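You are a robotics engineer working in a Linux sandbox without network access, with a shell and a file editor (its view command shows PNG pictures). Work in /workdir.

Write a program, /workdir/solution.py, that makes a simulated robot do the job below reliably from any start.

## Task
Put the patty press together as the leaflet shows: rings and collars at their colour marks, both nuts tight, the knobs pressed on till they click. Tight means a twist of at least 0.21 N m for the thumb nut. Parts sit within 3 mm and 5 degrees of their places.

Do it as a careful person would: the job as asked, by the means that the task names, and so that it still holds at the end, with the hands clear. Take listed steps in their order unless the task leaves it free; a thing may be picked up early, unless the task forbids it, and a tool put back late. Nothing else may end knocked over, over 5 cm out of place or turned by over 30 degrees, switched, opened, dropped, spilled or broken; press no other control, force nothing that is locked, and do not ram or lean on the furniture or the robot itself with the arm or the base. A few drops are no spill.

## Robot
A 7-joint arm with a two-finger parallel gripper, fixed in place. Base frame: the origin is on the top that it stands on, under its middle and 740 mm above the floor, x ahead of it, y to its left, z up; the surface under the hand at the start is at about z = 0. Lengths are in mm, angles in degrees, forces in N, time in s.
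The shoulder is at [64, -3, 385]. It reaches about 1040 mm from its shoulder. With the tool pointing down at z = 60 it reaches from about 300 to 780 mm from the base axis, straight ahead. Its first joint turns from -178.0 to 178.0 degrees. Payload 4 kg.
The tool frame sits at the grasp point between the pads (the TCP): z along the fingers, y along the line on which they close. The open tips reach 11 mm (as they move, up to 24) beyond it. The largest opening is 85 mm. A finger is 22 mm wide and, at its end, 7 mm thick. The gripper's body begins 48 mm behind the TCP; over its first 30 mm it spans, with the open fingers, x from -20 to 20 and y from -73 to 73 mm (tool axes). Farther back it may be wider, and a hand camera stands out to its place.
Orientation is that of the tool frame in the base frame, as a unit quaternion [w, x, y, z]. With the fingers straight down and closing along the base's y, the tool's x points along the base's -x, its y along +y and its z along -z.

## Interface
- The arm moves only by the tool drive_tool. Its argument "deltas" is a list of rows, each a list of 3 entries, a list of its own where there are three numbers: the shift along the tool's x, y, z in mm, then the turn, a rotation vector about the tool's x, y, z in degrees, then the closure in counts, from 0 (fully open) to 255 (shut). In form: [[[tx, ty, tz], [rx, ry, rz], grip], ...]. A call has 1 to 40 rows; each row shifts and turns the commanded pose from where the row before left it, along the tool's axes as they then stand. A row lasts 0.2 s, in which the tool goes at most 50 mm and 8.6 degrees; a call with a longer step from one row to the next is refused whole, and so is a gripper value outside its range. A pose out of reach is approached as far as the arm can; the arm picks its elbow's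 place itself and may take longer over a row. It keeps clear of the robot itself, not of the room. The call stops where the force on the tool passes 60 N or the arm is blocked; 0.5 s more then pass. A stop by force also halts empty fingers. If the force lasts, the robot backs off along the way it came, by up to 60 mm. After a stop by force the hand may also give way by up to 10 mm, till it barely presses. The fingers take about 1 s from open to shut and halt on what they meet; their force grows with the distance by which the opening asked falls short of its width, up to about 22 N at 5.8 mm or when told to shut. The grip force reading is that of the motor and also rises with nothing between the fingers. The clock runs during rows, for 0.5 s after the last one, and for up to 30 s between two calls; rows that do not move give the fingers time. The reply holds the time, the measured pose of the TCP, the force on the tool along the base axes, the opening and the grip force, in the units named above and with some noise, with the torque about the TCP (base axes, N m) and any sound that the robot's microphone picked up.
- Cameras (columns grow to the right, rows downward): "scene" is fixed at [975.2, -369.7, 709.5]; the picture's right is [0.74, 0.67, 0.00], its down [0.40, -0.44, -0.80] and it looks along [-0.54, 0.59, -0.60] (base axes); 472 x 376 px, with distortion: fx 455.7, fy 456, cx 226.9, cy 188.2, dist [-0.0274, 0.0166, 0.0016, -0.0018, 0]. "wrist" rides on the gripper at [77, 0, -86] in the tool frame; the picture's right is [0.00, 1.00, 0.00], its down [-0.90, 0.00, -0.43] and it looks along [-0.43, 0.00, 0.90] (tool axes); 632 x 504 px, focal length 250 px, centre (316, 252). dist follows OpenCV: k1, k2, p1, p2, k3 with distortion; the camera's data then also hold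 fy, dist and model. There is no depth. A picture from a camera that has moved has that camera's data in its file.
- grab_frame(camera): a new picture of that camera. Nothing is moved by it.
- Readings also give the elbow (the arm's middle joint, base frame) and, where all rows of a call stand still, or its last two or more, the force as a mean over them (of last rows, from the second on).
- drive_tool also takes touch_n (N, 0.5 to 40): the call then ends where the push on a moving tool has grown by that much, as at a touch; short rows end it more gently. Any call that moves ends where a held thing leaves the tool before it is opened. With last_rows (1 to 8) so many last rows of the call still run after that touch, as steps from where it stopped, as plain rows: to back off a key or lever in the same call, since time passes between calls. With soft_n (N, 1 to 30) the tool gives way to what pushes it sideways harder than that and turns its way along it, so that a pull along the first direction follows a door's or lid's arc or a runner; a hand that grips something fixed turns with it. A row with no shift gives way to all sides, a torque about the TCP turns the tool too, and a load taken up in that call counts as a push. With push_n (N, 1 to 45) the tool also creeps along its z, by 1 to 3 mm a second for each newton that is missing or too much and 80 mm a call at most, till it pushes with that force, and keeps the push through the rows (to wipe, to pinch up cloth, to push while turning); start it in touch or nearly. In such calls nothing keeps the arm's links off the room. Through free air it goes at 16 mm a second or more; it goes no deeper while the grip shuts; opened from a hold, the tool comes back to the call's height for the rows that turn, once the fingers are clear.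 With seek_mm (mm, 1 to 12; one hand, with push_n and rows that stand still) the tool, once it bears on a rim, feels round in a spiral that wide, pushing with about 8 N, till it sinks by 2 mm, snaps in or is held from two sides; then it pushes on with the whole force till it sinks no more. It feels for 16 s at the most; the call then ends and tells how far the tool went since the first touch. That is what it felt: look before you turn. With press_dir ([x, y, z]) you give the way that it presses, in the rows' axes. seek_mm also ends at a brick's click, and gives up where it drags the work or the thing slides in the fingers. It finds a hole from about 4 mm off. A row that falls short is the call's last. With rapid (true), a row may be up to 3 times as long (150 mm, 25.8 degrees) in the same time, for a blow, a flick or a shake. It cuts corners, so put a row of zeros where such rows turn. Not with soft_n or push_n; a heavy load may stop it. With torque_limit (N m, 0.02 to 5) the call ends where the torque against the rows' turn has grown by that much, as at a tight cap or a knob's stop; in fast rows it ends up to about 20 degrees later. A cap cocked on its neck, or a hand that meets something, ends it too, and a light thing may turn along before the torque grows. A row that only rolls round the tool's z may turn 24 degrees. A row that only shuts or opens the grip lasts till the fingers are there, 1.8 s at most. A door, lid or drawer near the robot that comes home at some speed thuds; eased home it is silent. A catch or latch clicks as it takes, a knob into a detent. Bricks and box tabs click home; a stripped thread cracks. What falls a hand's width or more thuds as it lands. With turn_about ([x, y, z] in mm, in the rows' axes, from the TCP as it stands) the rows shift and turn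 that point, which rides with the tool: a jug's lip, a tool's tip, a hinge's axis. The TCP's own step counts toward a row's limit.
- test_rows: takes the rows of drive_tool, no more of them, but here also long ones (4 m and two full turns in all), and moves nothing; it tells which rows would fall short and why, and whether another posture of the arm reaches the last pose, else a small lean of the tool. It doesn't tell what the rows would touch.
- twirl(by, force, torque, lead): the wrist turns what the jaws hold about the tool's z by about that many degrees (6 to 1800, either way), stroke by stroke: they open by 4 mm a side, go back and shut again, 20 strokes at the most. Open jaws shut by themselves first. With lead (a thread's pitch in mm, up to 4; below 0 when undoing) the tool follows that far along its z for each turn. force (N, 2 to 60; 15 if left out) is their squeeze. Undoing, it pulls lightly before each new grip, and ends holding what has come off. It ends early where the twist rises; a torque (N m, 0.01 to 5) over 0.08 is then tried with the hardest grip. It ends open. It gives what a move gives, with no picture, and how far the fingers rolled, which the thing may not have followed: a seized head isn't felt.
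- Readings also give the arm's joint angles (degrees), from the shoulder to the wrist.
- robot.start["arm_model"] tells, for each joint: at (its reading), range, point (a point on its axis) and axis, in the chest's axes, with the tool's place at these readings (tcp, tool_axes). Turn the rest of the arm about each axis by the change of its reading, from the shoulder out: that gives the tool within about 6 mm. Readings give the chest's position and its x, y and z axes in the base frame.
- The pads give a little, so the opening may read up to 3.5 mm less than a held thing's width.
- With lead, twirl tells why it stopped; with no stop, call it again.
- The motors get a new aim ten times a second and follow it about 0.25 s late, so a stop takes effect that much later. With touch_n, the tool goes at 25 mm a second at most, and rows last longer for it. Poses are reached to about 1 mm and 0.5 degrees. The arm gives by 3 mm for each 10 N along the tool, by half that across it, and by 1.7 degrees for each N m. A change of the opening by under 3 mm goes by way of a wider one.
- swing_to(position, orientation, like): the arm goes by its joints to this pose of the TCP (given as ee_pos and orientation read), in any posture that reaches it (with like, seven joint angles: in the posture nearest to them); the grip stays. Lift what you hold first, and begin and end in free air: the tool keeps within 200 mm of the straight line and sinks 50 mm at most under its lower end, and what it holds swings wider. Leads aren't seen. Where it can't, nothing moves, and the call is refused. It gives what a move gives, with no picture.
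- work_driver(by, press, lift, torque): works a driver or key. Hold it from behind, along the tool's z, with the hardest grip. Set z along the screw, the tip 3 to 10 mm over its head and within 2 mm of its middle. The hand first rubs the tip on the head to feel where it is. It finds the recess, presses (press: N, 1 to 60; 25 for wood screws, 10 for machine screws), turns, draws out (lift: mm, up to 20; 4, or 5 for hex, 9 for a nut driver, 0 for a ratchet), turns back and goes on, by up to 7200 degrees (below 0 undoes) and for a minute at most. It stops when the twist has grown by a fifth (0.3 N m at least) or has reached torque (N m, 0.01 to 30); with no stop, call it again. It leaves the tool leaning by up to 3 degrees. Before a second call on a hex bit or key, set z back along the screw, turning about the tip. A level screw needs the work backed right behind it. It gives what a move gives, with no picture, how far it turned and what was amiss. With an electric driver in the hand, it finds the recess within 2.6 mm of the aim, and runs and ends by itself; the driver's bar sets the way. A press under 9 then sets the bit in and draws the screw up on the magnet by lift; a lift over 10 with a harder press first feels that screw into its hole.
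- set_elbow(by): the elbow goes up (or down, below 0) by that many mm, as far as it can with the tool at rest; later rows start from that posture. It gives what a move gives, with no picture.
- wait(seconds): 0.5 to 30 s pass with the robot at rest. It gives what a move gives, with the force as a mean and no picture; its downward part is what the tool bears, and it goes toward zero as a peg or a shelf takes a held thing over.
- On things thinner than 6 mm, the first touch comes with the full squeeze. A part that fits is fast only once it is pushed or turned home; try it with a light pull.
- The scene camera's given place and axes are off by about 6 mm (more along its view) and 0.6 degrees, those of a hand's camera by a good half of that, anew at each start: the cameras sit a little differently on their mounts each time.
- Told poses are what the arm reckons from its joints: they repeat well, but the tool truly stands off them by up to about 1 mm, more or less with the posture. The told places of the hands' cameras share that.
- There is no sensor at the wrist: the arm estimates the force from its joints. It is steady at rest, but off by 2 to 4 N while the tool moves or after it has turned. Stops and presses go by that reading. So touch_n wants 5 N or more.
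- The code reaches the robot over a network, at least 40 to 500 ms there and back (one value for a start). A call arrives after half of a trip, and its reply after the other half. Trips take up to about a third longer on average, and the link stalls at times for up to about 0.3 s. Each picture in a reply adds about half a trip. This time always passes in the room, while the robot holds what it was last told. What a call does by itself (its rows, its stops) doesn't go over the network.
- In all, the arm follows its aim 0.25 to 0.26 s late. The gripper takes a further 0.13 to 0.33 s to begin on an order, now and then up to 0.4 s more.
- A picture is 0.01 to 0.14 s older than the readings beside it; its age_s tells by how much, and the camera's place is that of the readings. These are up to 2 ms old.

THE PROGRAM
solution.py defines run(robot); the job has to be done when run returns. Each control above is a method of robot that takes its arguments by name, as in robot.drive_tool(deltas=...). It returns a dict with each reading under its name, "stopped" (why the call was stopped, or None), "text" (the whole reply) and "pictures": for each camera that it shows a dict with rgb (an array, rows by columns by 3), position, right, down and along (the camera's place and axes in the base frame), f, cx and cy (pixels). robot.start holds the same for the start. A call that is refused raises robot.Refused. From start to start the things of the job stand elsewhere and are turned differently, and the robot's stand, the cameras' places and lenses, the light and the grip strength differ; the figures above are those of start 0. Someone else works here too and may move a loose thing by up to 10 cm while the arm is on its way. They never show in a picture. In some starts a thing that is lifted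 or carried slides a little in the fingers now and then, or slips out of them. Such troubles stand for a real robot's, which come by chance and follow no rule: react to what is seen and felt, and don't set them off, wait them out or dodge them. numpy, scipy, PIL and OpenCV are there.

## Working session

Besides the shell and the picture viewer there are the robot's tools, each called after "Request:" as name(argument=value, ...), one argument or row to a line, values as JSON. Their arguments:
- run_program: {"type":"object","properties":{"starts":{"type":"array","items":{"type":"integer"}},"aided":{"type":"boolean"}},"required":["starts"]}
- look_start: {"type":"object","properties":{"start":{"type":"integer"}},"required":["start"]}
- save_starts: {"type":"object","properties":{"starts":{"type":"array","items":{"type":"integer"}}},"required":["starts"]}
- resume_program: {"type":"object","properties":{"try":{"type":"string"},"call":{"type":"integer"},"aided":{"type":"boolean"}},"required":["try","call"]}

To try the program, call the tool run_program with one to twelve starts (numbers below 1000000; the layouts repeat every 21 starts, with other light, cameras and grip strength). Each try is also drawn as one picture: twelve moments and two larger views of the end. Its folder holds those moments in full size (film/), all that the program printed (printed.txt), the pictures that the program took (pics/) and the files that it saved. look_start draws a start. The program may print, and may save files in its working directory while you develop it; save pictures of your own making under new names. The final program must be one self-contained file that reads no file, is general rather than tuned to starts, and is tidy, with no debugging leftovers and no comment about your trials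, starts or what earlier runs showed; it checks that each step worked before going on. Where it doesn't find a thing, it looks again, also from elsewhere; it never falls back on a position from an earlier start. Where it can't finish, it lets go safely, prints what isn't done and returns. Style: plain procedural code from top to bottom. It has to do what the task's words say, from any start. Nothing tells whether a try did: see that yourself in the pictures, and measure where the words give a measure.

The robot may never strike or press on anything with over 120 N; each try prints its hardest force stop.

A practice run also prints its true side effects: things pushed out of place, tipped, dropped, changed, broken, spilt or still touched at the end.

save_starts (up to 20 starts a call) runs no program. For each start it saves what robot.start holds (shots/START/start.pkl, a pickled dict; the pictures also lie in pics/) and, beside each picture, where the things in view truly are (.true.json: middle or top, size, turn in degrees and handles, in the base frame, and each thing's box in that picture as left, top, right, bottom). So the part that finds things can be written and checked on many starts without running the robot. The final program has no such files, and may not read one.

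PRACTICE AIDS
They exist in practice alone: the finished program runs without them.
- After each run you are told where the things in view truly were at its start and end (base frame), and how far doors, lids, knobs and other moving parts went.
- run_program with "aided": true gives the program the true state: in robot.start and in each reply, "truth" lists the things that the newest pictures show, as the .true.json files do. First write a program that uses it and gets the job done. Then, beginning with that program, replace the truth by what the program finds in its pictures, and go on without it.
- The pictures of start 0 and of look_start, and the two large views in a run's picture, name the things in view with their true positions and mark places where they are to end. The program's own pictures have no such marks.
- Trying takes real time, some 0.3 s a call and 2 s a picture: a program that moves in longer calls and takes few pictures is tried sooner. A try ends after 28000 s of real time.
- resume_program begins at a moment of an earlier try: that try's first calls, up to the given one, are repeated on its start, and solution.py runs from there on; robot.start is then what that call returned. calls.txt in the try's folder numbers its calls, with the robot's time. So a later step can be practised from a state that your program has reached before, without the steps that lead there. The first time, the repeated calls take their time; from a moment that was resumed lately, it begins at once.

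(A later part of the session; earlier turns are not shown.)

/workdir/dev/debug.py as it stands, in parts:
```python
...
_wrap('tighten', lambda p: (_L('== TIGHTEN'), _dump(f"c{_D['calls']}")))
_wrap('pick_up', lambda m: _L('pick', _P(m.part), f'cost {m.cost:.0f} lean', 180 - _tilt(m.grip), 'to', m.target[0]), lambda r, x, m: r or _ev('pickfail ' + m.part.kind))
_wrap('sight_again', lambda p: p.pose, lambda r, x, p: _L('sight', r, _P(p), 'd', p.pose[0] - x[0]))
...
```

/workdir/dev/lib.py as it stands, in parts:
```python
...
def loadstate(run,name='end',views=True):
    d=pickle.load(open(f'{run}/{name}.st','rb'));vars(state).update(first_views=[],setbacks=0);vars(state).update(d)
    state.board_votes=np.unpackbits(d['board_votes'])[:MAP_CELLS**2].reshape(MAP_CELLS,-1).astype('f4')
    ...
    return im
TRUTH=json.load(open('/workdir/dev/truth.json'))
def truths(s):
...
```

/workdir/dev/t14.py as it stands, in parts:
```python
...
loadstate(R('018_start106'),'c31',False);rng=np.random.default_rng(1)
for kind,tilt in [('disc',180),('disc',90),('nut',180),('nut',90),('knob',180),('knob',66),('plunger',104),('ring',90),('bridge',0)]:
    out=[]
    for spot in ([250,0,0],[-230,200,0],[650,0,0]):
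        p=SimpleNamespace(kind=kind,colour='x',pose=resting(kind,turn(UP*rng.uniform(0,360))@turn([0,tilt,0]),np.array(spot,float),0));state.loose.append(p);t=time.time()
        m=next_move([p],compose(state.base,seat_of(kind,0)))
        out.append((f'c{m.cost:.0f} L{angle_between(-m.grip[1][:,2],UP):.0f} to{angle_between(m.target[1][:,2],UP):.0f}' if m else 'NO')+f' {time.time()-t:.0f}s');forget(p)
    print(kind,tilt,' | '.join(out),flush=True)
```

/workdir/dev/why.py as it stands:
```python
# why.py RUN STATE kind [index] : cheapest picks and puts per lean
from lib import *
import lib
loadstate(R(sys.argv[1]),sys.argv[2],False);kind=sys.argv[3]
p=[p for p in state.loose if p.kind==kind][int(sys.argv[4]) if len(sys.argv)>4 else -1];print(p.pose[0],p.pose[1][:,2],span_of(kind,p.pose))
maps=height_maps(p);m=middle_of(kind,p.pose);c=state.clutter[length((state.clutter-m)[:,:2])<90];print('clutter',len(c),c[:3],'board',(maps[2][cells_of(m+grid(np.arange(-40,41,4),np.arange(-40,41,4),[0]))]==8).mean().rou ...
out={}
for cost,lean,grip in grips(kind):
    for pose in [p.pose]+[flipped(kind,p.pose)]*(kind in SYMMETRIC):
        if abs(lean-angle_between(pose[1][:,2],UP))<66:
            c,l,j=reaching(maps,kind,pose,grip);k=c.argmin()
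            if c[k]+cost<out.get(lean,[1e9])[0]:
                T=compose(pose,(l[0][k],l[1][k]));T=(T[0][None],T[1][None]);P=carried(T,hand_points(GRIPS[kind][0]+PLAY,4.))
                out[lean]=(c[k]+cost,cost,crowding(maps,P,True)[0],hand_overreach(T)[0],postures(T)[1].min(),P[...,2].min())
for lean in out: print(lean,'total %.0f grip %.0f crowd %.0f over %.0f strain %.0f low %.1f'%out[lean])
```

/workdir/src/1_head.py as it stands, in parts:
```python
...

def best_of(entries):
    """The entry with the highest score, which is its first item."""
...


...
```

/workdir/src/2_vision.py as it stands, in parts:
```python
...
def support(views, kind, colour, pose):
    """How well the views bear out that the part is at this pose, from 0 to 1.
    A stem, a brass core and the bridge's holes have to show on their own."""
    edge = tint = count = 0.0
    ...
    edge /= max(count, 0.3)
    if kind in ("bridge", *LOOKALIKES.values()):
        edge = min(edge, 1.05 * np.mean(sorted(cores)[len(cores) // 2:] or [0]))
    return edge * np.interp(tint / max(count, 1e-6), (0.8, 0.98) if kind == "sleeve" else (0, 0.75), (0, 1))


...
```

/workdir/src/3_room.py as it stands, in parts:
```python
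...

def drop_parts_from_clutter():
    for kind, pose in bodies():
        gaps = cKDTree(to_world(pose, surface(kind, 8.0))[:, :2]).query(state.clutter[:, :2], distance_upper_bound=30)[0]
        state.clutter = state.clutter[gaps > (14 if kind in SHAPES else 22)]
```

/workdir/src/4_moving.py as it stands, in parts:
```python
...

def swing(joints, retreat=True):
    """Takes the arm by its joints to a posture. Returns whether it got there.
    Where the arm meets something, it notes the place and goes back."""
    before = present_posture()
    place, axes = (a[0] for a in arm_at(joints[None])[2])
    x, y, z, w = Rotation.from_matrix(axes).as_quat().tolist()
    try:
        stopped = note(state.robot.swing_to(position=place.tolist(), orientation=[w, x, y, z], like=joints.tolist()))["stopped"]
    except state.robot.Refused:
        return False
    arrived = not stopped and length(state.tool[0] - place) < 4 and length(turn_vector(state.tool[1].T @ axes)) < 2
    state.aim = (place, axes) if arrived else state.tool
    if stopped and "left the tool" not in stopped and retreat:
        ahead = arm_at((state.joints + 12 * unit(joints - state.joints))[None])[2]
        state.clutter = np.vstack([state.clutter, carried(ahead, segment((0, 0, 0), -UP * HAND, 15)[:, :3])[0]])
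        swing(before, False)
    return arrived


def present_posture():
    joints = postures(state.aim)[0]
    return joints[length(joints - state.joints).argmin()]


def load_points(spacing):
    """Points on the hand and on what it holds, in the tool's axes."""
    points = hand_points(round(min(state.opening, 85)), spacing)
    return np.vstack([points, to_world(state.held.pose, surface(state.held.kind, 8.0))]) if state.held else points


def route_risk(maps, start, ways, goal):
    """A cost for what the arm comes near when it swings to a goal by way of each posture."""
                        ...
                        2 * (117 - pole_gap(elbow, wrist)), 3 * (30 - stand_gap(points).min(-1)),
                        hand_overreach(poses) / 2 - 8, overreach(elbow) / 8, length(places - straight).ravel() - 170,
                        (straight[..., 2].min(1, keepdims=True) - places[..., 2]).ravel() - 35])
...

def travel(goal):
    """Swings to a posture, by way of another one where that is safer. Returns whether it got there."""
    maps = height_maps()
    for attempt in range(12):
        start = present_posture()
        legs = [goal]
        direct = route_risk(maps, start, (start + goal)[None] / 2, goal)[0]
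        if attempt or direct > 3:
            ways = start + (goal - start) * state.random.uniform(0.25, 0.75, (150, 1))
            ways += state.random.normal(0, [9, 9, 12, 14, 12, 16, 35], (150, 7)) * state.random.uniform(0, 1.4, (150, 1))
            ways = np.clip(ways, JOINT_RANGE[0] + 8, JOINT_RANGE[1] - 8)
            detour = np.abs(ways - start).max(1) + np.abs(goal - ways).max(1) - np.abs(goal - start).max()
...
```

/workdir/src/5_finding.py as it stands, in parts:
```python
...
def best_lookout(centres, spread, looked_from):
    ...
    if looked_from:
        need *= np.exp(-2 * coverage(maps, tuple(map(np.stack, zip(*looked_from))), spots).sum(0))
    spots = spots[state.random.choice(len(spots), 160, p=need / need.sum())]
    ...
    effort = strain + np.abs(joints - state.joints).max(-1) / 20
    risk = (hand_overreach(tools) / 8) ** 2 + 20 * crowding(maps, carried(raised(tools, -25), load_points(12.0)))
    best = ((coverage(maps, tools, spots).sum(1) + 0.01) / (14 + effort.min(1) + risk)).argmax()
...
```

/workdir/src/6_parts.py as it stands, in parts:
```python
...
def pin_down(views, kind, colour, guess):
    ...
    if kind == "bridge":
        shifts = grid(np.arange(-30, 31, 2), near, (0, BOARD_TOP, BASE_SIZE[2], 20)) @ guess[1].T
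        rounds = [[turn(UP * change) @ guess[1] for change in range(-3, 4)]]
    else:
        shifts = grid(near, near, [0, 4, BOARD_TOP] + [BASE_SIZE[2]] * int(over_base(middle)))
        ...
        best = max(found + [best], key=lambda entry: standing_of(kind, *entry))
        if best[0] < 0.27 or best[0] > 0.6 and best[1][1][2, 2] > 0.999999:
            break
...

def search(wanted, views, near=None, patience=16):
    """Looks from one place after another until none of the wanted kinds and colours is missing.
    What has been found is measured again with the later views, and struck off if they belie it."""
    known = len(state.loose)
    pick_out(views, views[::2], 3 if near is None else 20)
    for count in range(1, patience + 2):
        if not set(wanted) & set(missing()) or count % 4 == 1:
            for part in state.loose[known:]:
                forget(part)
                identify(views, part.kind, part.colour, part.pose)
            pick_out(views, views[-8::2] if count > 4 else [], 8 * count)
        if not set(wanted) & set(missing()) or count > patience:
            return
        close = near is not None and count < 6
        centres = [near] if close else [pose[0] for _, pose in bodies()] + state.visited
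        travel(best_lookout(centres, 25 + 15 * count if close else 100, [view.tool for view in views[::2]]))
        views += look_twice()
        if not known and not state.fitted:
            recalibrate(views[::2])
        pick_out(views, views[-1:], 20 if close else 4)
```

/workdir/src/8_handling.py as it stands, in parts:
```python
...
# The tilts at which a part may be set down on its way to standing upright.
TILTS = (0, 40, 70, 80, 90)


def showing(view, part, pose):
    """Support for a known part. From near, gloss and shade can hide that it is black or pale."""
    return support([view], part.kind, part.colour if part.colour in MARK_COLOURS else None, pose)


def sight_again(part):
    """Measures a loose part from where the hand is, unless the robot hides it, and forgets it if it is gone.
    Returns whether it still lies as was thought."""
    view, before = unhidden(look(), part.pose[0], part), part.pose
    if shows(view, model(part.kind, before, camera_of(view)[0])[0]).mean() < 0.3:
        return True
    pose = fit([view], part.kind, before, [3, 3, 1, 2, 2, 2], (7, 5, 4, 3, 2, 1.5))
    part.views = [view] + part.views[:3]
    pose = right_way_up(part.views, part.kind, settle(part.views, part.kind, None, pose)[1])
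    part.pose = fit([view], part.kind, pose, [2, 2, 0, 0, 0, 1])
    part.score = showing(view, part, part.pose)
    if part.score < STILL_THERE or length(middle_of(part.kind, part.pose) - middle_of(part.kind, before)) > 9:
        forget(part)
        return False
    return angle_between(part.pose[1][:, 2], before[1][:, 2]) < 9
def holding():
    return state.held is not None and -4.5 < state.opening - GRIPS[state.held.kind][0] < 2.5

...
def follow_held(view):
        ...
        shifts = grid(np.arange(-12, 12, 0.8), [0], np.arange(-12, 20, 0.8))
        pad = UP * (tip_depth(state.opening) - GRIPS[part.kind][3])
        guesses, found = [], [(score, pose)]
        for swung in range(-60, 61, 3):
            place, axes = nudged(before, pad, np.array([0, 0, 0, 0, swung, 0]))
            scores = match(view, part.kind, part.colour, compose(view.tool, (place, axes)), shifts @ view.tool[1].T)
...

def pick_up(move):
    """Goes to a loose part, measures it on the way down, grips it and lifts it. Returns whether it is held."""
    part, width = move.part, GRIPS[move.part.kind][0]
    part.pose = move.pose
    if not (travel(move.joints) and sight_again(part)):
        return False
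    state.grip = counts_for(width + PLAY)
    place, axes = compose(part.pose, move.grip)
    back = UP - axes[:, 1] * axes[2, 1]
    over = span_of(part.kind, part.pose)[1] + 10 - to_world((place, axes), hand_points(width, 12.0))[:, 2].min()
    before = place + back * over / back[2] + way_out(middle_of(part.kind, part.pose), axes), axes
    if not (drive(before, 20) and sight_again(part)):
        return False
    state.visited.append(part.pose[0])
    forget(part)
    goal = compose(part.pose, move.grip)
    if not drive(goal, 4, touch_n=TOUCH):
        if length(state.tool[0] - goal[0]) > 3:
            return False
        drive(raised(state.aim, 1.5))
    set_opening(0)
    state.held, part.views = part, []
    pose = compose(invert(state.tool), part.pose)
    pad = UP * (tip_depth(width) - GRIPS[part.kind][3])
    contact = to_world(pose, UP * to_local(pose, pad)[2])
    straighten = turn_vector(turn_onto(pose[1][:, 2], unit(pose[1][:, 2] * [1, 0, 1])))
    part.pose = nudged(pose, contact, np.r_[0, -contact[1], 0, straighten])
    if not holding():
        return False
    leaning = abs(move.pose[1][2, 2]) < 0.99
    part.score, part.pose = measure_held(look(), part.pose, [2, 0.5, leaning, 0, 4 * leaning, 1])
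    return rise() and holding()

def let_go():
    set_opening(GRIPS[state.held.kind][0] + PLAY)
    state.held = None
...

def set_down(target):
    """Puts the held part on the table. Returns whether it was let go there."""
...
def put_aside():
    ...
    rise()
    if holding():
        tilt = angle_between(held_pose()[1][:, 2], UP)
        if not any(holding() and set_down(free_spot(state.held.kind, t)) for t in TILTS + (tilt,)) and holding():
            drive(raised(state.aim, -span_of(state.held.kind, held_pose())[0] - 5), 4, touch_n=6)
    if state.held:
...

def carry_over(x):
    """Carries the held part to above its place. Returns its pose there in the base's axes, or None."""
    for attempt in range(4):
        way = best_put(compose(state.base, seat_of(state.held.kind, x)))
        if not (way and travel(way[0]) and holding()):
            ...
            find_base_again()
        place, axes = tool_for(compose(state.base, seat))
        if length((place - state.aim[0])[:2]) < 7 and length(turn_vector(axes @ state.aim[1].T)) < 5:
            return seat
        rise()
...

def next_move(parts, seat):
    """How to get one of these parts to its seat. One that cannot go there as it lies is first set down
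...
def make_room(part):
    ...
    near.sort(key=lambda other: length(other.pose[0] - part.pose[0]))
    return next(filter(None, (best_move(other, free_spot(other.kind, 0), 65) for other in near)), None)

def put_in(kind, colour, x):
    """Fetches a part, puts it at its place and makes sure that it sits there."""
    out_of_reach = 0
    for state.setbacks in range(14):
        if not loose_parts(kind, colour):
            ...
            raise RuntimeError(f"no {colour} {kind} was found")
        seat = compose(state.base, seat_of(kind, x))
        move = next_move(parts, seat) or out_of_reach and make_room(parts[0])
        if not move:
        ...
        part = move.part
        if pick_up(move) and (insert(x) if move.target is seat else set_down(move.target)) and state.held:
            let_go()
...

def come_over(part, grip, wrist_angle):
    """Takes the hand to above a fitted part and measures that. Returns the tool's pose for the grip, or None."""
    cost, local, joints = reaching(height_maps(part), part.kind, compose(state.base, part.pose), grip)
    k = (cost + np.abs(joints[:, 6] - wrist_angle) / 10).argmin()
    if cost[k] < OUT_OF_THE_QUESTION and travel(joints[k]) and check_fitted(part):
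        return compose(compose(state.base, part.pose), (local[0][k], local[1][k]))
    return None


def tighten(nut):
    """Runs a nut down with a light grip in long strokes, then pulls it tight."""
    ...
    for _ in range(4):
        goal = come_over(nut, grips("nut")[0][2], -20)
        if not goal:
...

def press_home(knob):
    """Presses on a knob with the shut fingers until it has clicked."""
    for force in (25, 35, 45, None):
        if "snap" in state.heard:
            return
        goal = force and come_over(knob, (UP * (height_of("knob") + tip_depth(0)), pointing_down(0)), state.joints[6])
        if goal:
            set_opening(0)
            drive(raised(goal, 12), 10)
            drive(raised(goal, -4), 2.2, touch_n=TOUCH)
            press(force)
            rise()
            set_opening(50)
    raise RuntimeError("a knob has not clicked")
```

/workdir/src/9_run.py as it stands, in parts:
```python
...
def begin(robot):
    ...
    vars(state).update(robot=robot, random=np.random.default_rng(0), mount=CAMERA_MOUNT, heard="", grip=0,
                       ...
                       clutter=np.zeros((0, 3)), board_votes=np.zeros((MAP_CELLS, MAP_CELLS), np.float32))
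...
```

View /workdir/pics/a.png

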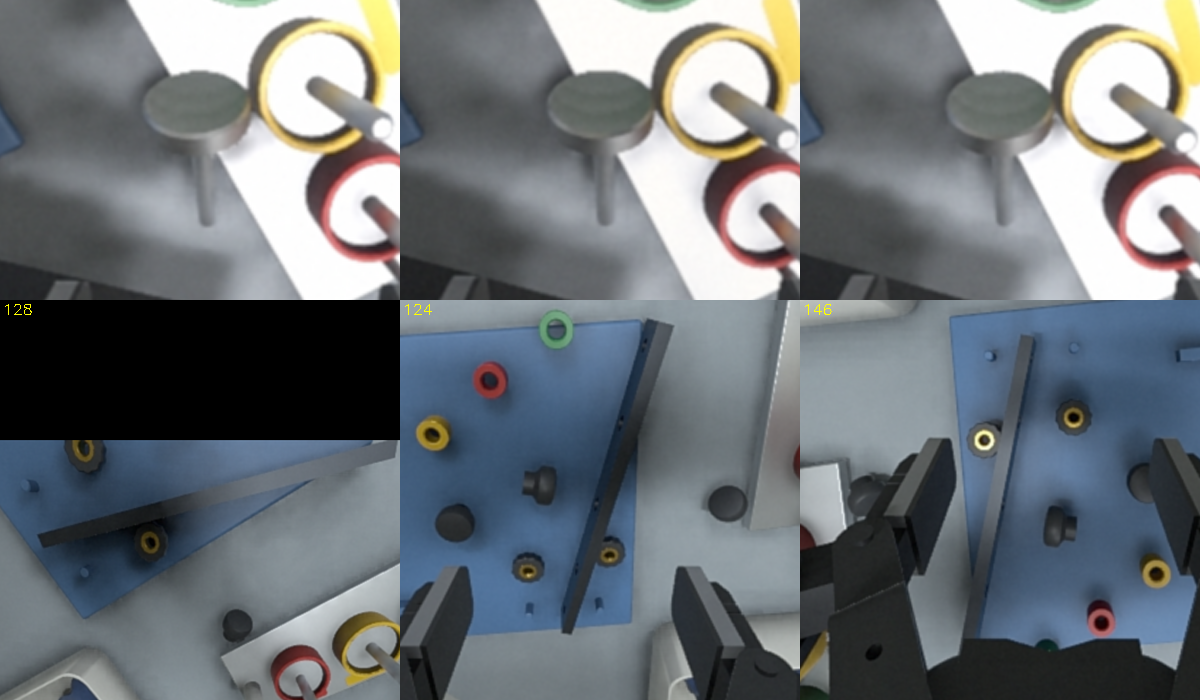

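```bash
cd /workdir && cat > src/7_planning.py <<'E'
# ---------------------------------------------------------------- choosing a grip

# Width, middle of the wall that can be gripped, height of a grip from above, and its depth in the fingers.
GRIPS = dict(disc=(46, 5.5, 7, 4), ring=(56, 16, 24, 8), plunger=(10, 35, 68, 10), sleeve=(20, 29, 48, 10),
             bridge=(32, 5, 5, 5), nut=(29.3, 10, 11, 5), collar=(22, 7, 9, 5), knob=(30.5, 17.5, 17.5, 6.5))

# Parts that can also be gripped across two flat faces when they lie on their side.
THICKNESS = dict(disc=11, plunger=10, bridge=10, ring=32, collar=14)
PLAY = 12
LEANS = (0, 7, 15, 24, 34, 45, 55, 65, 77, 90, 103, 115, 125, 135, 146, 165, 180)
OUT_OF_THE_QUESTION = 150


@lru_cache(None)
def grips(kind):
    """The ways to grip a part, easiest first. pose is the tool's in the part's axes, lean its angle
    from the part's axis, and pad the middle of the grip in the tool's axes."""
    width, middle, height, depth = GRIPS[kind]
    holds = []
    for lean, along in product({side * lean for lean in LEANS for side in (1, -1)}, range(-24, 37, 12)):
        level = middle + (height - middle) * np.cos(np.radians(lean)) + along
        if along == 0 or middle > 25 and 15 < level < height + 6:
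            holds.append((abs(lean) / 3.5 + abs(along) / 3, abs(lean), width, UP * level, turn([0, lean, 0])))
    if kind in THICKNESS:
        holds.append((40, 90, THICKNESS[kind], np.array([0, 5 - radius_of(kind), THICKNESS[kind] / 2]), turn([90, 0, 0])))
    found = []
    for (cost, lean, span, contact, axes), less, aside in product(holds, (0, 0.5, 1), (0, -5, 5, -8, 8)):
        axes, pad = axes @ pointing_down(0), np.array([aside, 0, tip_depth(span) - depth + less * (depth - 1.5)])
        found.append(SimpleNamespace(cost=cost + 5 * less ** 2 + 3 * less + abs(aside) ** 3 / 50, lean=lean,
                                     width=span, pad=pad, pose=(contact - axes @ pad, axes)))
    return sorted(found, key=lambda grip: grip.cost)


def stacked(poses):
    return tuple(map(np.stack, zip(*poses)))


def spun(kind, pose):
    """All the poses at which a part is just as it is at this one."""
    ends = [pose, flipped(kind, pose)] if kind in SYMMETRIC else [pose]
    return stacked([(place, axes @ turn(UP * angle)) for place, axes in ends
                    for angle in range(0, 360, 180 if kind == "bridge" else 9)])


def way_out(place, axes):
    """The shift, square to the fingers, that takes what is at this place clear of the robot's plate."""
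    away = (place - np.clip(place, STAND[0] + 40, STAND[1] - 40)) * [1, 1, 0]
    away = unit(away) * np.maximum(42 - length((place - np.clip(place, *STAND))[..., None, :2]), 0)
    return away - axes[..., 1] * dot(axes[..., 1], away)[..., None]


def reaching(maps, kind, poses, grip):
    """What it costs the arm to hold a part at each of these poses with this grip, coming from above,
    and its postures over them at the height of travel."""
    places, axes = carried(poses, grip.pose[0][None])[:, 0], poses[1] @ grip.pose[1]
    slant, skew = angle_between(axes[:, :, 2], -UP), np.abs(axes[:, 2, 1])
    cost = np.where((slant < 66.5) & (skew < 0.6), (skew / 0.2) ** 2 + (np.maximum(slant - 35, 0) / 6) ** 2, np.inf)
    body, tips = carried(poses, np.vstack(convex_pieces(kind))), hand_points(grip.width, 3.0)
    hand = np.vstack([hand_points(grip.width + PLAY, 4.0), tips[tips[:, 2] == tips[:, 2].max()]])
    cost += np.interp((axes[:, 2] @ hand.T).min(1) + places[:, 2], (0, 0.5, 2.5), (OUT_OF_THE_QUESTION, 8, 0))
    out, joints = way_out(body.mean(1), axes), np.zeros((len(cost), 7))
    keep = cost < OUT_OF_THE_QUESTION
    if keep.any():
        tools = places[keep], axes[keep]
        beyond = np.maximum(hand_overreach(tools) - overreach(body[keep]).max(1), 0)
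        cost[keep] += crowding(maps, carried(tools, hand), out.any()) + np.minimum((beyond / 8) ** 2, beyond * 0.8)
        if out.any():
            points = carried(raised(tools, 15), np.vstack([hand, to_local(grip.pose, surface(kind))]))
            cost[keep] += crowding(maps, points + out[keep, None])
        keep = cost < OUT_OF_THE_QUESTION
    if keep.any():
        lifts = np.linspace(0, TRAVEL_HEIGHT - body[..., 2].min(), 3)[:, None]
        every, strain = postures(raised((places[keep] + out[keep] * (lifts[..., None] > 0), axes[keep]), lifts))
        strain = strain.max(0) + np.maximum(np.ptp(every, axis=0).max(-1) - 45, 0)
        cost[keep] += strain.min(1)
        joints[keep] = every[-1, np.arange(len(strain)), strain.argmin(1)]
    return cost, joints


def way_cost(start, goal):
    return np.abs(goal - start).max(-1) / 60


def best_move(parts, targets, most_lean=180, bound=OUT_OF_THE_QUESTION):
    """The easiest way to pick one of these parts up so that it can be put at one of the target poses.
    None if all ways cost more than the bound."""
    best = None
    for part in parts:
        maps, poses = height_maps(part), spun(part.kind, part.pose)
        tilts = [angle_between(axes[:, :, 2], UP) for _, axes in (poses, targets)]
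        for grip in grips(part.kind):
            if grip.lean > most_lean or grip.cost > bound - 2 or max(np.abs(t - grip.lean).min() for t in tilts) > 66:
                continue
            picks, joints = reaching(maps, part.kind, poses, grip)
            picks += grip.cost + way_cost(state.joints, joints)
            picks += sum(25 * np.exp(-length(joints - tried) / 40) for tried in state.tried[:-1])
            if picks.min() < bound - 2:
                puts, ends = reaching(maps, part.kind, targets, grip)
                picks += (puts + way_cost(joints[:, None], ends)).min(1)
                k = picks.argmin()
                if picks[k] < bound - 1:
                    bound = picks[k]
                    best = SimpleNamespace(cost=bound, part=part, pose=(poses[0][k], poses[1][k]), grip=grip,
                                           joints=joints[k], targets=targets)
    return best


def best_put(targets):
    """The posture from which the held part is best put at one of the target poses, and that pose; or None."""
    grip = SimpleNamespace(width=state.held.grip.width, pose=invert(state.held.pose))
    cost, joints = reaching(height_maps(), state.held.kind, targets, grip)
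    k = (cost + way_cost(state.joints, joints)).argmin()
    return (joints[k], (targets[0][k], targets[1][k])) if cost[k] < OUT_OF_THE_QUESTION else None


def free_spots(kind, tilt):
    """Poses for a part just above the bare table, in easy reach and as far from all else as can be."""
    room = cv2.distanceTransform((height_maps()[2] == 0).astype(np.uint8), cv2.DIST_L2, 5) * CELL
    spots = SHOULDER * [1, 1, 0] + grid(np.arange(-640, 641, 10), np.arange(-640, 641, 10), [0])
    room = np.minimum(room[cells_of(spots)], stand_gap(spots + UP * STAND[1, 2]) - 30)
    merit = (np.minimum(room, 150 if kind == "bridge" else 75) - overreach(spots, state.border)
             - np.abs(length(spots - SHOULDER * [1, 1, 0]) - 380) / 5 - length(spots - state.base[0]) / 20)
    spins = [0] if not tilt else [90, 270] if kind == "bridge" else [0, 90, 180, 270]
    turns = [turn(UP * heading) @ turn([0, tilt, 0]) @ turn(UP * spin) for heading in range(0, 360, 15) for spin in spins]
    poses = []
    while not poses or len(poses) < 3 * len(turns) and room[merit.argmax()] > (140 if kind == "bridge" else 45):
        spot = spots[merit.argmax()]
        poses += [resting(kind, axes, spot, 3) for axes in turns]
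        merit[length(spots - spot) < 90] = -np.inf
    return stacked(poses)


E
cat > /tmp/e.py <<'E'
import sys;sys.path.insert(0,'/workdir/dev')
from ed import *
F='3_room.py'
setdef(F,'overreach','''
def free_area():
    """The sides of the area that the robot and the parts take up."""
    known = [state.start, SHOULDER + [0, -80, 0], np.r_[POLE, 0]] + state.visited
    extents = dict(base=grid(POSTS, (-50, 50), [0]), bridge=grid(POSTS, [0], [0]))
    for kind, pose in bodies():
        known += list(to_world(pose, extents.get(kind, [UP * height_of(kind) / 2])))
    return ConvexHull(np.array(known)[:, :2], qhull_options="QJ").equations


def overreach(points, inset=0):
    """How far points are beyond a border round the area in which things were first found. A wall may be there."""
    sides = free_area() if state.area is None else state.area
    return np.maximum((points[..., :2] @ sides[:, :2].T + sides[:, 2]).max(-1) - state.border + inset, 0)
''')
rep(F,'''if kind in SHAPES else 22)]
''','''if kind in SHAPES else 22)]
    if len(state.clutter):
        state.clutter = state.clutter[cKDTree(state.clutter).query(state.clutter, [28])[0][:, 0] < 45]
''')
rep(F,'''def drop_parts_from_clutter():
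''','''def drop_parts_from_clutter():
    """Takes the known parts and stray specks out of the clutter."""
''')
F='4_moving.py'
setdef(F,'swing','''
def swing(joints, retreat=True):
    """Takes the arm by its joints to a posture. Returns whether it got there.
    Where the arm meets something, it goes back and from then on keeps farther from where walls may be."""
    before = present_posture()
    place, axes = (a[0] for a in arm_at(joints[None])[2])
    x, y, z, w = Rotation.from_matrix(axes).as_quat().tolist()
    stopped = note(state.robot.swing_to(position=place.tolist(), orientation=[w, x, y, z], like=joints.tolist()))["stopped"]
    arrived = not stopped and length(state.tool[0] - place) < 4 and length(turn_vector(state.tool[1].T @ axes)) < 2
    state.aim = (place, axes) if arrived else state.tool
    if not arrived and "left the tool" not in (stopped or "") and retreat:
        state.border = max(state.border - 15, 0)
        swing(before, False)
    return arrived


def route(maps, goal, refusals):
    """The postures by way of which the arm swings most safely to a goal. After refusals, other ways get their turn."""
    start = present_posture()
    legs, risk = [goal], np.inf if refusals else route_risk(maps, start, (start + goal)[None] / 2, goal)[0]
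    for spread in (1.2, 1.6, 2.0, 2.5):
        if risk > 60 * (spread - 1.15):
            ways = start + (goal - start) * state.random.uniform(0.25, 0.75, (150, 1))
            ways += state.random.normal(0, [9, 9, 12, 14, 12, 16, 35], (150, 7)) * state.random.uniform(0, spread, (150, 1))
            ways = np.clip(ways, JOINT_RANGE[0] + 8, JOINT_RANGE[1] - 8)
            detour = np.abs(ways - start).max(1) + np.abs(goal - ways).max(1) - np.abs(goal - start).max()
            costs = route_risk(maps, start, ways, goal) + 1 + detour / 15 + state.random.uniform(0, 3 * refusals, 150)
            if costs.min() < risk:
                legs, risk = [ways[costs.argmin()], goal], costs.min()
    return legs
''')
setdef(F,'travel','''
def travel(goal):
    """Swings to a posture, by way of another one where that is safer. Returns whether it got there."""
    maps = height_maps()
    for refusals in range(12):
        try:
            return all(swing(leg) for leg in route(maps, goal, refusals))
        except state.robot.Refused:
            continue
    return False
''')
rep(F,'hand_overreach(poses) / 2 - 8,','hand_overreach(poses) - 16,')
rep('5_finding.py','risk = (hand_overreach(tools) / 8) ** 2','risk = (hand_overreach(tools) / 10) ** 3')
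rep('5_finding.py','tuple(map(np.stack, zip(*looked_from)))','stacked(looked_from)')
rep('7_planning.py','''def stacked(poses):
    return tuple(map(np.stack, zip(*poses)))


''','')
rep('1_head.py','def best_of(entries):','''def stacked(poses):
    return tuple(map(np.stack, zip(*poses)))


def best_of(entries):''')
rep('2_vision.py','''    if kind in ("bridge", *LOOKALIKES.values()):
''','''    if kind == "bridge" and abs(pose[1][2, 2]) < 0.6:
        edge *= 0.75
    elif kind in ("bridge", *LOOKALIKES.values()):
''')
rep('2_vision.py','have to show on their own."""','have to show on their own, unless the bridge is on its side."""')
F='6_parts.py'
rep(F,'''        shifts = grid(np.arange(-30, 31, 2), near, (0, BOARD_TOP, BASE_SIZE[2], 20)) @ guess[1].T
        rounds = [[turn(UP * change) @ guess[1] for change in range(-3, 4)]]
''','''        heading = heading_of(guess[1][:, 0])
        shifts = grid(np.arange(-30, 31, 3), 1.3 * near, (0, BOARD_TOP, BASE_SIZE[2], 20)) @ turn(UP * heading).T
        rounds = [[turn(UP * (heading + change)) for change in range(-3, 4)] + [guess[1]],
                  [turn(UP * (heading + change)) @ turn([0, pitch, 0]) @ turn([side, 0, 0]) for change in range(-6, 7, 2)
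                   for pitch in (0, -4, 4, -9, 9, -15, 15, -22, 22) for side in (0, -25, 25, 90)]]
''')
rep(F,'if best[0] < 0.27 or best[0] > 0.6','if best[0] < 0.27 and (kind in SHAPES or not state.first_views) or best[0] > 0.6')
rep(F,'''def search(wanted,''','''def showing(view, part, pose):
    """Support for a known part. From near, gloss and shade can hide that it is black or pale."""
    return support([view], part.kind, part.colour if part.colour in MARK_COLOURS else None, pose)


def share_shown(view, part):
    return shows(view, model(part.kind, part.pose, camera_of(view)[0])[0]).mean()


def forget_the_moved(view):
    """Forgets the loose parts whose places a view shows well, but not the parts."""
    for part in state.loose:
        if length(part.pose[0] - camera_of(view)[0]) < 400 and share_shown(view, part) > 0.8:
            bare = unhidden(view, part.pose[0], part)
            if share_shown(bare, part) > 0.8 and showing(bare, part, fit([bare], part.kind, part.pose, [2] * 3 + [0] * 3)) < 0.3:
                forget(part)


def search(wanted,''')
setdef(F,'search','''
def search(wanted, views, near=None, patience=16):
    """Looks from one place after another until none of the wanted kinds and colours is missing.
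    What has been found is measured again with the later views, and struck off if they belie it."""
    known = {id(part) for part in state.loose}
    forget_the_moved(views[-1])
    pick_out(views, views[::2], 3 if near is None else 20)
    for count in range(1, patience + 2):
        if not set(wanted) & set(missing()) or count % 4 == 1:
            for part in [part for part in state.loose if id(part) not in known]:
                forget(part)
                identify(views, part.kind, part.colour, part.pose)
            pick_out(views, views[-8::2] if count > 4 else [], 8 * count)
        if not set(wanted) & set(missing()) or count > patience:
            return
        close = near is not None and count < 6
        centres = [near] if close else [pose[0] for _, pose in bodies()] + state.visited
        travel(best_lookout(centres, 25 + 15 * count if close else 100, [view.tool for view in views[::2]]))
        views += look_twice()
        if state.first_views:
            forget_the_moved(views[-1])
        else:
            recalibrate(views[::2])
        pick_out(views, views[-1:], 20 if close else 4)
''')
rep(F,'''    known = {id(part) for part in state.loose}
''','''    known = {id(part): part for part in state.loose}
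''')
F='8_handling.py'
setdef(F,'showing','')
rep(F,'TILTS = (0, 40, 70, 80, 90)','TILTS = (0, 40, 60, 72, 82, 90, 105, 180)')
rep(F,'if shows(view, model(part.kind, before, camera_of(view)[0])[0]).mean() < 0.3:','if share_shown(view, part) < 0.3:')
rep(F,'state.opening - GRIPS[state.held.kind][0] <','state.opening - state.held.grip.width <')
rep(F,'''        pad = UP * (tip_depth(state.opening) - GRIPS[part.kind][3])
''','')
rep(F,'nudged(before, pad,','nudged(before, part.grip.pad,')
setdef(F,'pick_up','''
def pick_up(move):
    """Goes to a loose part, measures it on the way down, grips it and lifts it. Returns whether it is held."""
    part, grip = move.part, move.grip
    part.pose, part.grip = move.pose, grip
    state.tried.append(move.joints)
    if not (travel(move.joints) and sight_again(part)):
        return False
    state.grip = counts_for(grip.width + PLAY)
    place, axes = compose(part.pose, grip.pose)
    back = UP - axes[:, 1] * axes[2, 1]
    over = span_of(part.kind, part.pose)[1] + 10 - to_world((place, axes), hand_points(grip.width, 12.0))[:, 2].min()
    before = place + back * over / back[2] + way_out(middle_of(part.kind, part.pose), axes), axes
    if not (drive(before, 20) and sight_again(part)):
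        return False
    state.visited.append(part.pose[0])
    forget(part)
    goal = compose(part.pose, grip.pose)
    if not drive(goal, 4, touch_n=TOUCH):
        if length(state.tool[0] - goal[0]) > 3:
            return False
        drive(raised(state.aim, 1.5))
    set_opening(0)
    place, axes = invert(grip.pose)
    state.held, part.views = part, []
    part.pose = np.where([True, False, True], to_local(state.tool, part.pose[0]), place), axes
    if not holding():
        return False
    leaning = abs(move.pose[1][2, 2]) < 0.99
    part.score, part.pose = measure_held(look(), part.pose, [2, 0.5, leaning, 0, 4 * leaning, 1])
    return rise() and holding()
''')
rep(F,'set_opening(GRIPS[state.held.kind][0] + PLAY)','set_opening(state.held.grip.width + PLAY)')
setdef(F,'set_down','''
def set_down(targets):
    """Puts the held part on the table at one of these poses. Returns whether it was let go there."""
    for _ in range(2):
        way = best_put(targets)
        if not (way and travel(way[0]) and holding()):
            return False
        follow_held(look())
        if is_over(way[1]):
            break
    if not drive(tool_for(raised(way[1], 15)), 20):
        return False
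    drive(tool_for(raised(way[1], -10)), 2, touch_n=6)
    let_go()
    return True
''')
rep(F,'''def set_down(targets):''','''def is_over(pose):
    """Whether the held part only has to go down, more or less, to come to a pose."""
    place, axes = tool_for(pose)
    return length((place - state.aim[0])[:2]) < 7 and length(turn_vector(axes @ state.aim[1].T)) < 5


def set_down(targets):''')
rep(F,'''        place, axes = tool_for(compose(state.base, seat))
        if length((place - state.aim[0])[:2]) < 7 and length(turn_vector(axes @ state.aim[1].T)) < 5:
''','''        if is_over(compose(state.base, seat)):
''')
rep(F,'way = best_put(compose(state.base, seat_of(state.held.kind, x)))','way = best_put(seats(state.held.kind, x))')
rep(F,'''def carry_over(x):''','''def seats(kind, x):
    return spun(kind, compose(state.base, seat_of(kind, x)))


def carry_over(x):''')
rep(F,'''        tilt = angle_between(held_pose()[1][:, 2], UP)
        if not any(holding() and set_down(free_spot(state.held.kind, t)) for t in TILTS + (tilt,)) and holding():
            drive(''','''        drive(''')
rep(F,'''    if holding():
        drive(raised(state.aim, -span_of''','''    if not any(holding() and set_down(free_spots(state.held.kind, tilt)) for tilt in TILTS) and holding():
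        drive(raised(state.aim, -span_of''')
setdef(F,'next_move','''
def next_move(parts, targets):
    """How to get one of these parts to a target pose. One that cannot go there as it lies is first set down
    at a free spot, as nearly upright as can be."""
    kind = parts[0].kind
    move = best_move(parts, targets, 35 if kind == "bridge" else 25)
    bound = move.cost - 25 if move else np.inf
    for tilt in TILTS:
        if bound > 25 + tilt:
            other = best_move(parts, free_spots(kind, tilt), bound=min(bound - tilt, OUT_OF_THE_QUESTION))
            if other:
                move, bound = other, other.cost + tilt
    return move
''')
rep(F,'best_move(other, free_spot(other.kind, 0), 65)','best_move([other], free_spots(other.kind, 0))')
setdef(F,'easiest','')
rep(F,'''    out_of_reach = 0
    for state.setbacks in range(14):''','''    out_of_reach, state.tried = 0, []
    for _ in range(14):''')
rep(F,'''        seat = compose(state.base, seat_of(kind, x))
        move = next_move(parts, seat)''','''        targets = seats(kind, x)
        move = next_move(parts, targets)''')
rep(F,'move.target is seat else set_down(move.target)','move.targets is targets else set_down(move.targets)')
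setdef(F,'come_over','''
def come_over(part, grip, wrist_angle):
    """Takes the hand to above a fitted part and measures that. Returns the tool's pose for the grip, or None."""
    poses = spun(part.kind, compose(state.base, part.pose))
    cost, joints = reaching(height_maps(part), part.kind, poses, grip)
    k = (cost + np.abs(joints[:, 6] - wrist_angle) / 10).argmin()
    if cost[k] < OUT_OF_THE_QUESTION and travel(joints[k]) and check_fitted(part):
        return compose((to_world(state.base, part.pose[0]), poses[1][k]), grip.pose)
    return None
''')
rep(F,'grips("nut")[0][2]','grips("nut")[0]')
setdef(F,'press_home','''
def press_home(knob):
    """Presses on a knob with the shut fingers, unless it has clicked already."""
    on_top = SimpleNamespace(width=0, pose=(UP * (height_of("knob") + tip_depth(0) + 12), pointing_down(0)))
    for force in (25, 35, 45):
        goal = "snap" not in state.heard and come_over(knob, on_top, state.joints[6])
        if goal:
            set_opening(0)
            drive(goal, 20)
            drive(raised(goal, -16), 2.2, touch_n=TOUCH)
            press(force)
            rise()
            set_opening(50)
    if "snap" not in state.heard:
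        raise RuntimeError("a knob has not clicked")
''')
rep('9_run.py','setbacks=0,','tried=[], area=None, border=45,')
rep('9_run.py','state.first_views = views\n','state.first_views, state.area = views, free_area()\n')
s=open('/workdir/dev/debug.py').read()
s=s.replace("180 - _tilt(m.grip), 'to', m.target[0]","m.grip.lean, 'w', m.grip.width, 'to', m.targets[0][0], _tilt((0, m.targets[1][0]))")
open('/workdir/dev/debug.py','w').write(s)
s=open('/workdir/dev/lib.py').read();s=s.replace("setbacks=0","tried=[],area=None,border=45");open('/workdir/dev/lib.py','w').write(s)
s=open('/workdir/dev/drop.py').read();s=s.replace("compose(state.base, seat_of(kind, x))","seats(kind, x)");open('/workdir/dev/drop.py','w').write(s)
s=open('/workdir/dev/t14.py').read();s=s.replace("compose(state.base,seat_of(kind,0))","seats(kind,0)").replace("{angle_between(-m.grip[1][:,2],UP):.0f}","{m.grip.lean}w{m.grip.width}").replace("m.target[1][:,2]","m.targets[1][0][:,2]").replace(";rng=",";state.area=free_area();rng=").replace("turn([0,tilt,0])","turn([tilt,0,0])").replace("('bridge',0)","('bridge',0),('bridge',90)");open('/workdir/dev/t14.py','w').write(s)
open('/workdir/dev/t13.py','w').write('''from lib import *
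for s in map(int,sys.argv[1:]):
    r=R(f'01[56]_start{s}');loadstate(r,'re',views=False);out=[];t=time.time();drop_parts_from_clutter();state.area=free_area()
    for kind,colour,x in steps_left():
        T=seats(kind,x);m=next_move(loose_parts(kind,colour),T);part=m.part if m else loose_parts(kind,colour)[0]
        if not m or m.cost>18: out.append(kind[:2]+(f'{m.cost:.0f}L{m.grip.lean}'+('' if m.targets is T else f'>{angle_between(m.targets[1][0][:,2],UP):.0f}') if m else f'NONE{part.pose[0].round()}'))
        if m: state.joints=m.joints
        forget(part);part.pose=seat_of(kind,x);state.fitted.append(part)
    print(s,f'{time.time()-t:.0f}s',*out,flush=True)
''')
E
python /tmp/e.py; ./mk.sh; cd dev; ./par.sh t13.py $(seq 0 20)
```

```text
0 10s
1 8s co22L15
2 8s
3 9s nu24L45>0
4 9s di30L24
5 7s di22L15 nu22L34>0
6 9s di41L24
7 16s di18L0
8 11s di41L24 br20L7 nu45L45>0
9 6s di44L7 sl35L45>0
10 5s
11 10s di24L24 co38L45>0
12 34s di29L15 ri22L24 pl23L34>0 br20L24 co20L24
13 8s sl18L15
14 7s di29L24 co37L45>0
15 10s di30L24
16 17s di18L7 di22L15 pl19L24
17 7s di23L15
18 10s sl57L55>0 kn58L55>0
19 8s sl41L55>0 co53L77>40
20 8s
```

```bash
cd /workdir && ls -la && wc -l src/*.py dev/*.py
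```

```text
total 144
drwxr-xr-x  9 agent agent  4096 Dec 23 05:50 .
drwxr-xr-x 22 root  root   4096 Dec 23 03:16 ..
drwxr-xr-x  2 agent agent  4096 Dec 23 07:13 __pycache__
drwxr-xr-x  2 agent agent  4096 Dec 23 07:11 dev
-rwxr-xr-x  1 agent agent   216 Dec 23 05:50 lg.sh
-rwxr-xr-x  1 agent agent   153 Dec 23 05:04 mk.sh
drwxr-xr-x  2 agent agent  4096 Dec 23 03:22 pics
drwxr-xr-x 65 agent agent  4096 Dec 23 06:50 runs
drwxr-xr-x 26 agent agent  4096 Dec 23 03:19 shots
-rw-r--r--  1 agent agent 90890 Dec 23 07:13 solution.py
drwxr-xr-x  2 agent agent  4096 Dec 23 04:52 src
drwxr-xr-x  3 agent agent  4096 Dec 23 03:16 start0
   343 src/1_head.py
   221 src/2_vision.py
   124 src/3_room.py
   131 src/4_moving.py
   110 src/5_finding.py
   327 src/6_parts.py
   128 src/7_planning.py
   375 src/8_handling.py
    42 src/9_run.py
    33 dev/arm0.py
    73 dev/ba.py
   128 dev/base.py
     5 dev/collect.py
    66 dev/debug.py
    20 dev/drop.py
    19 dev/e1.py
    12 dev/e2.py
    33 dev/e3.py
    39 dev/e4.py
    17 dev/e5.py
    20 dev/e5h.py
    30 dev/e6.py
    18 dev/e7.py
     6 dev/ed.py
    51 dev/lib.py
    11 dev/near.py
    12 dev/sheet.py
    25 dev/t1.py
     8 dev/t10.py
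    11 dev/t11.py
    10 dev/t12.py
     9 dev/t13.py
    10 dev/t14.py
    12 dev/t15.py
    25 dev/t16.py
     7 dev/t17.py
     4 dev/t18.py
    26 dev/t2.py
     8 dev/t3.py
    16 dev/t4.py
    13 dev/t5.py
    19 dev/t6.py
    11 dev/t7.py
    17 dev/t8.py
     4 dev/t9.py
    19 dev/util.py
    15 dev/why.py
  2663 total
```

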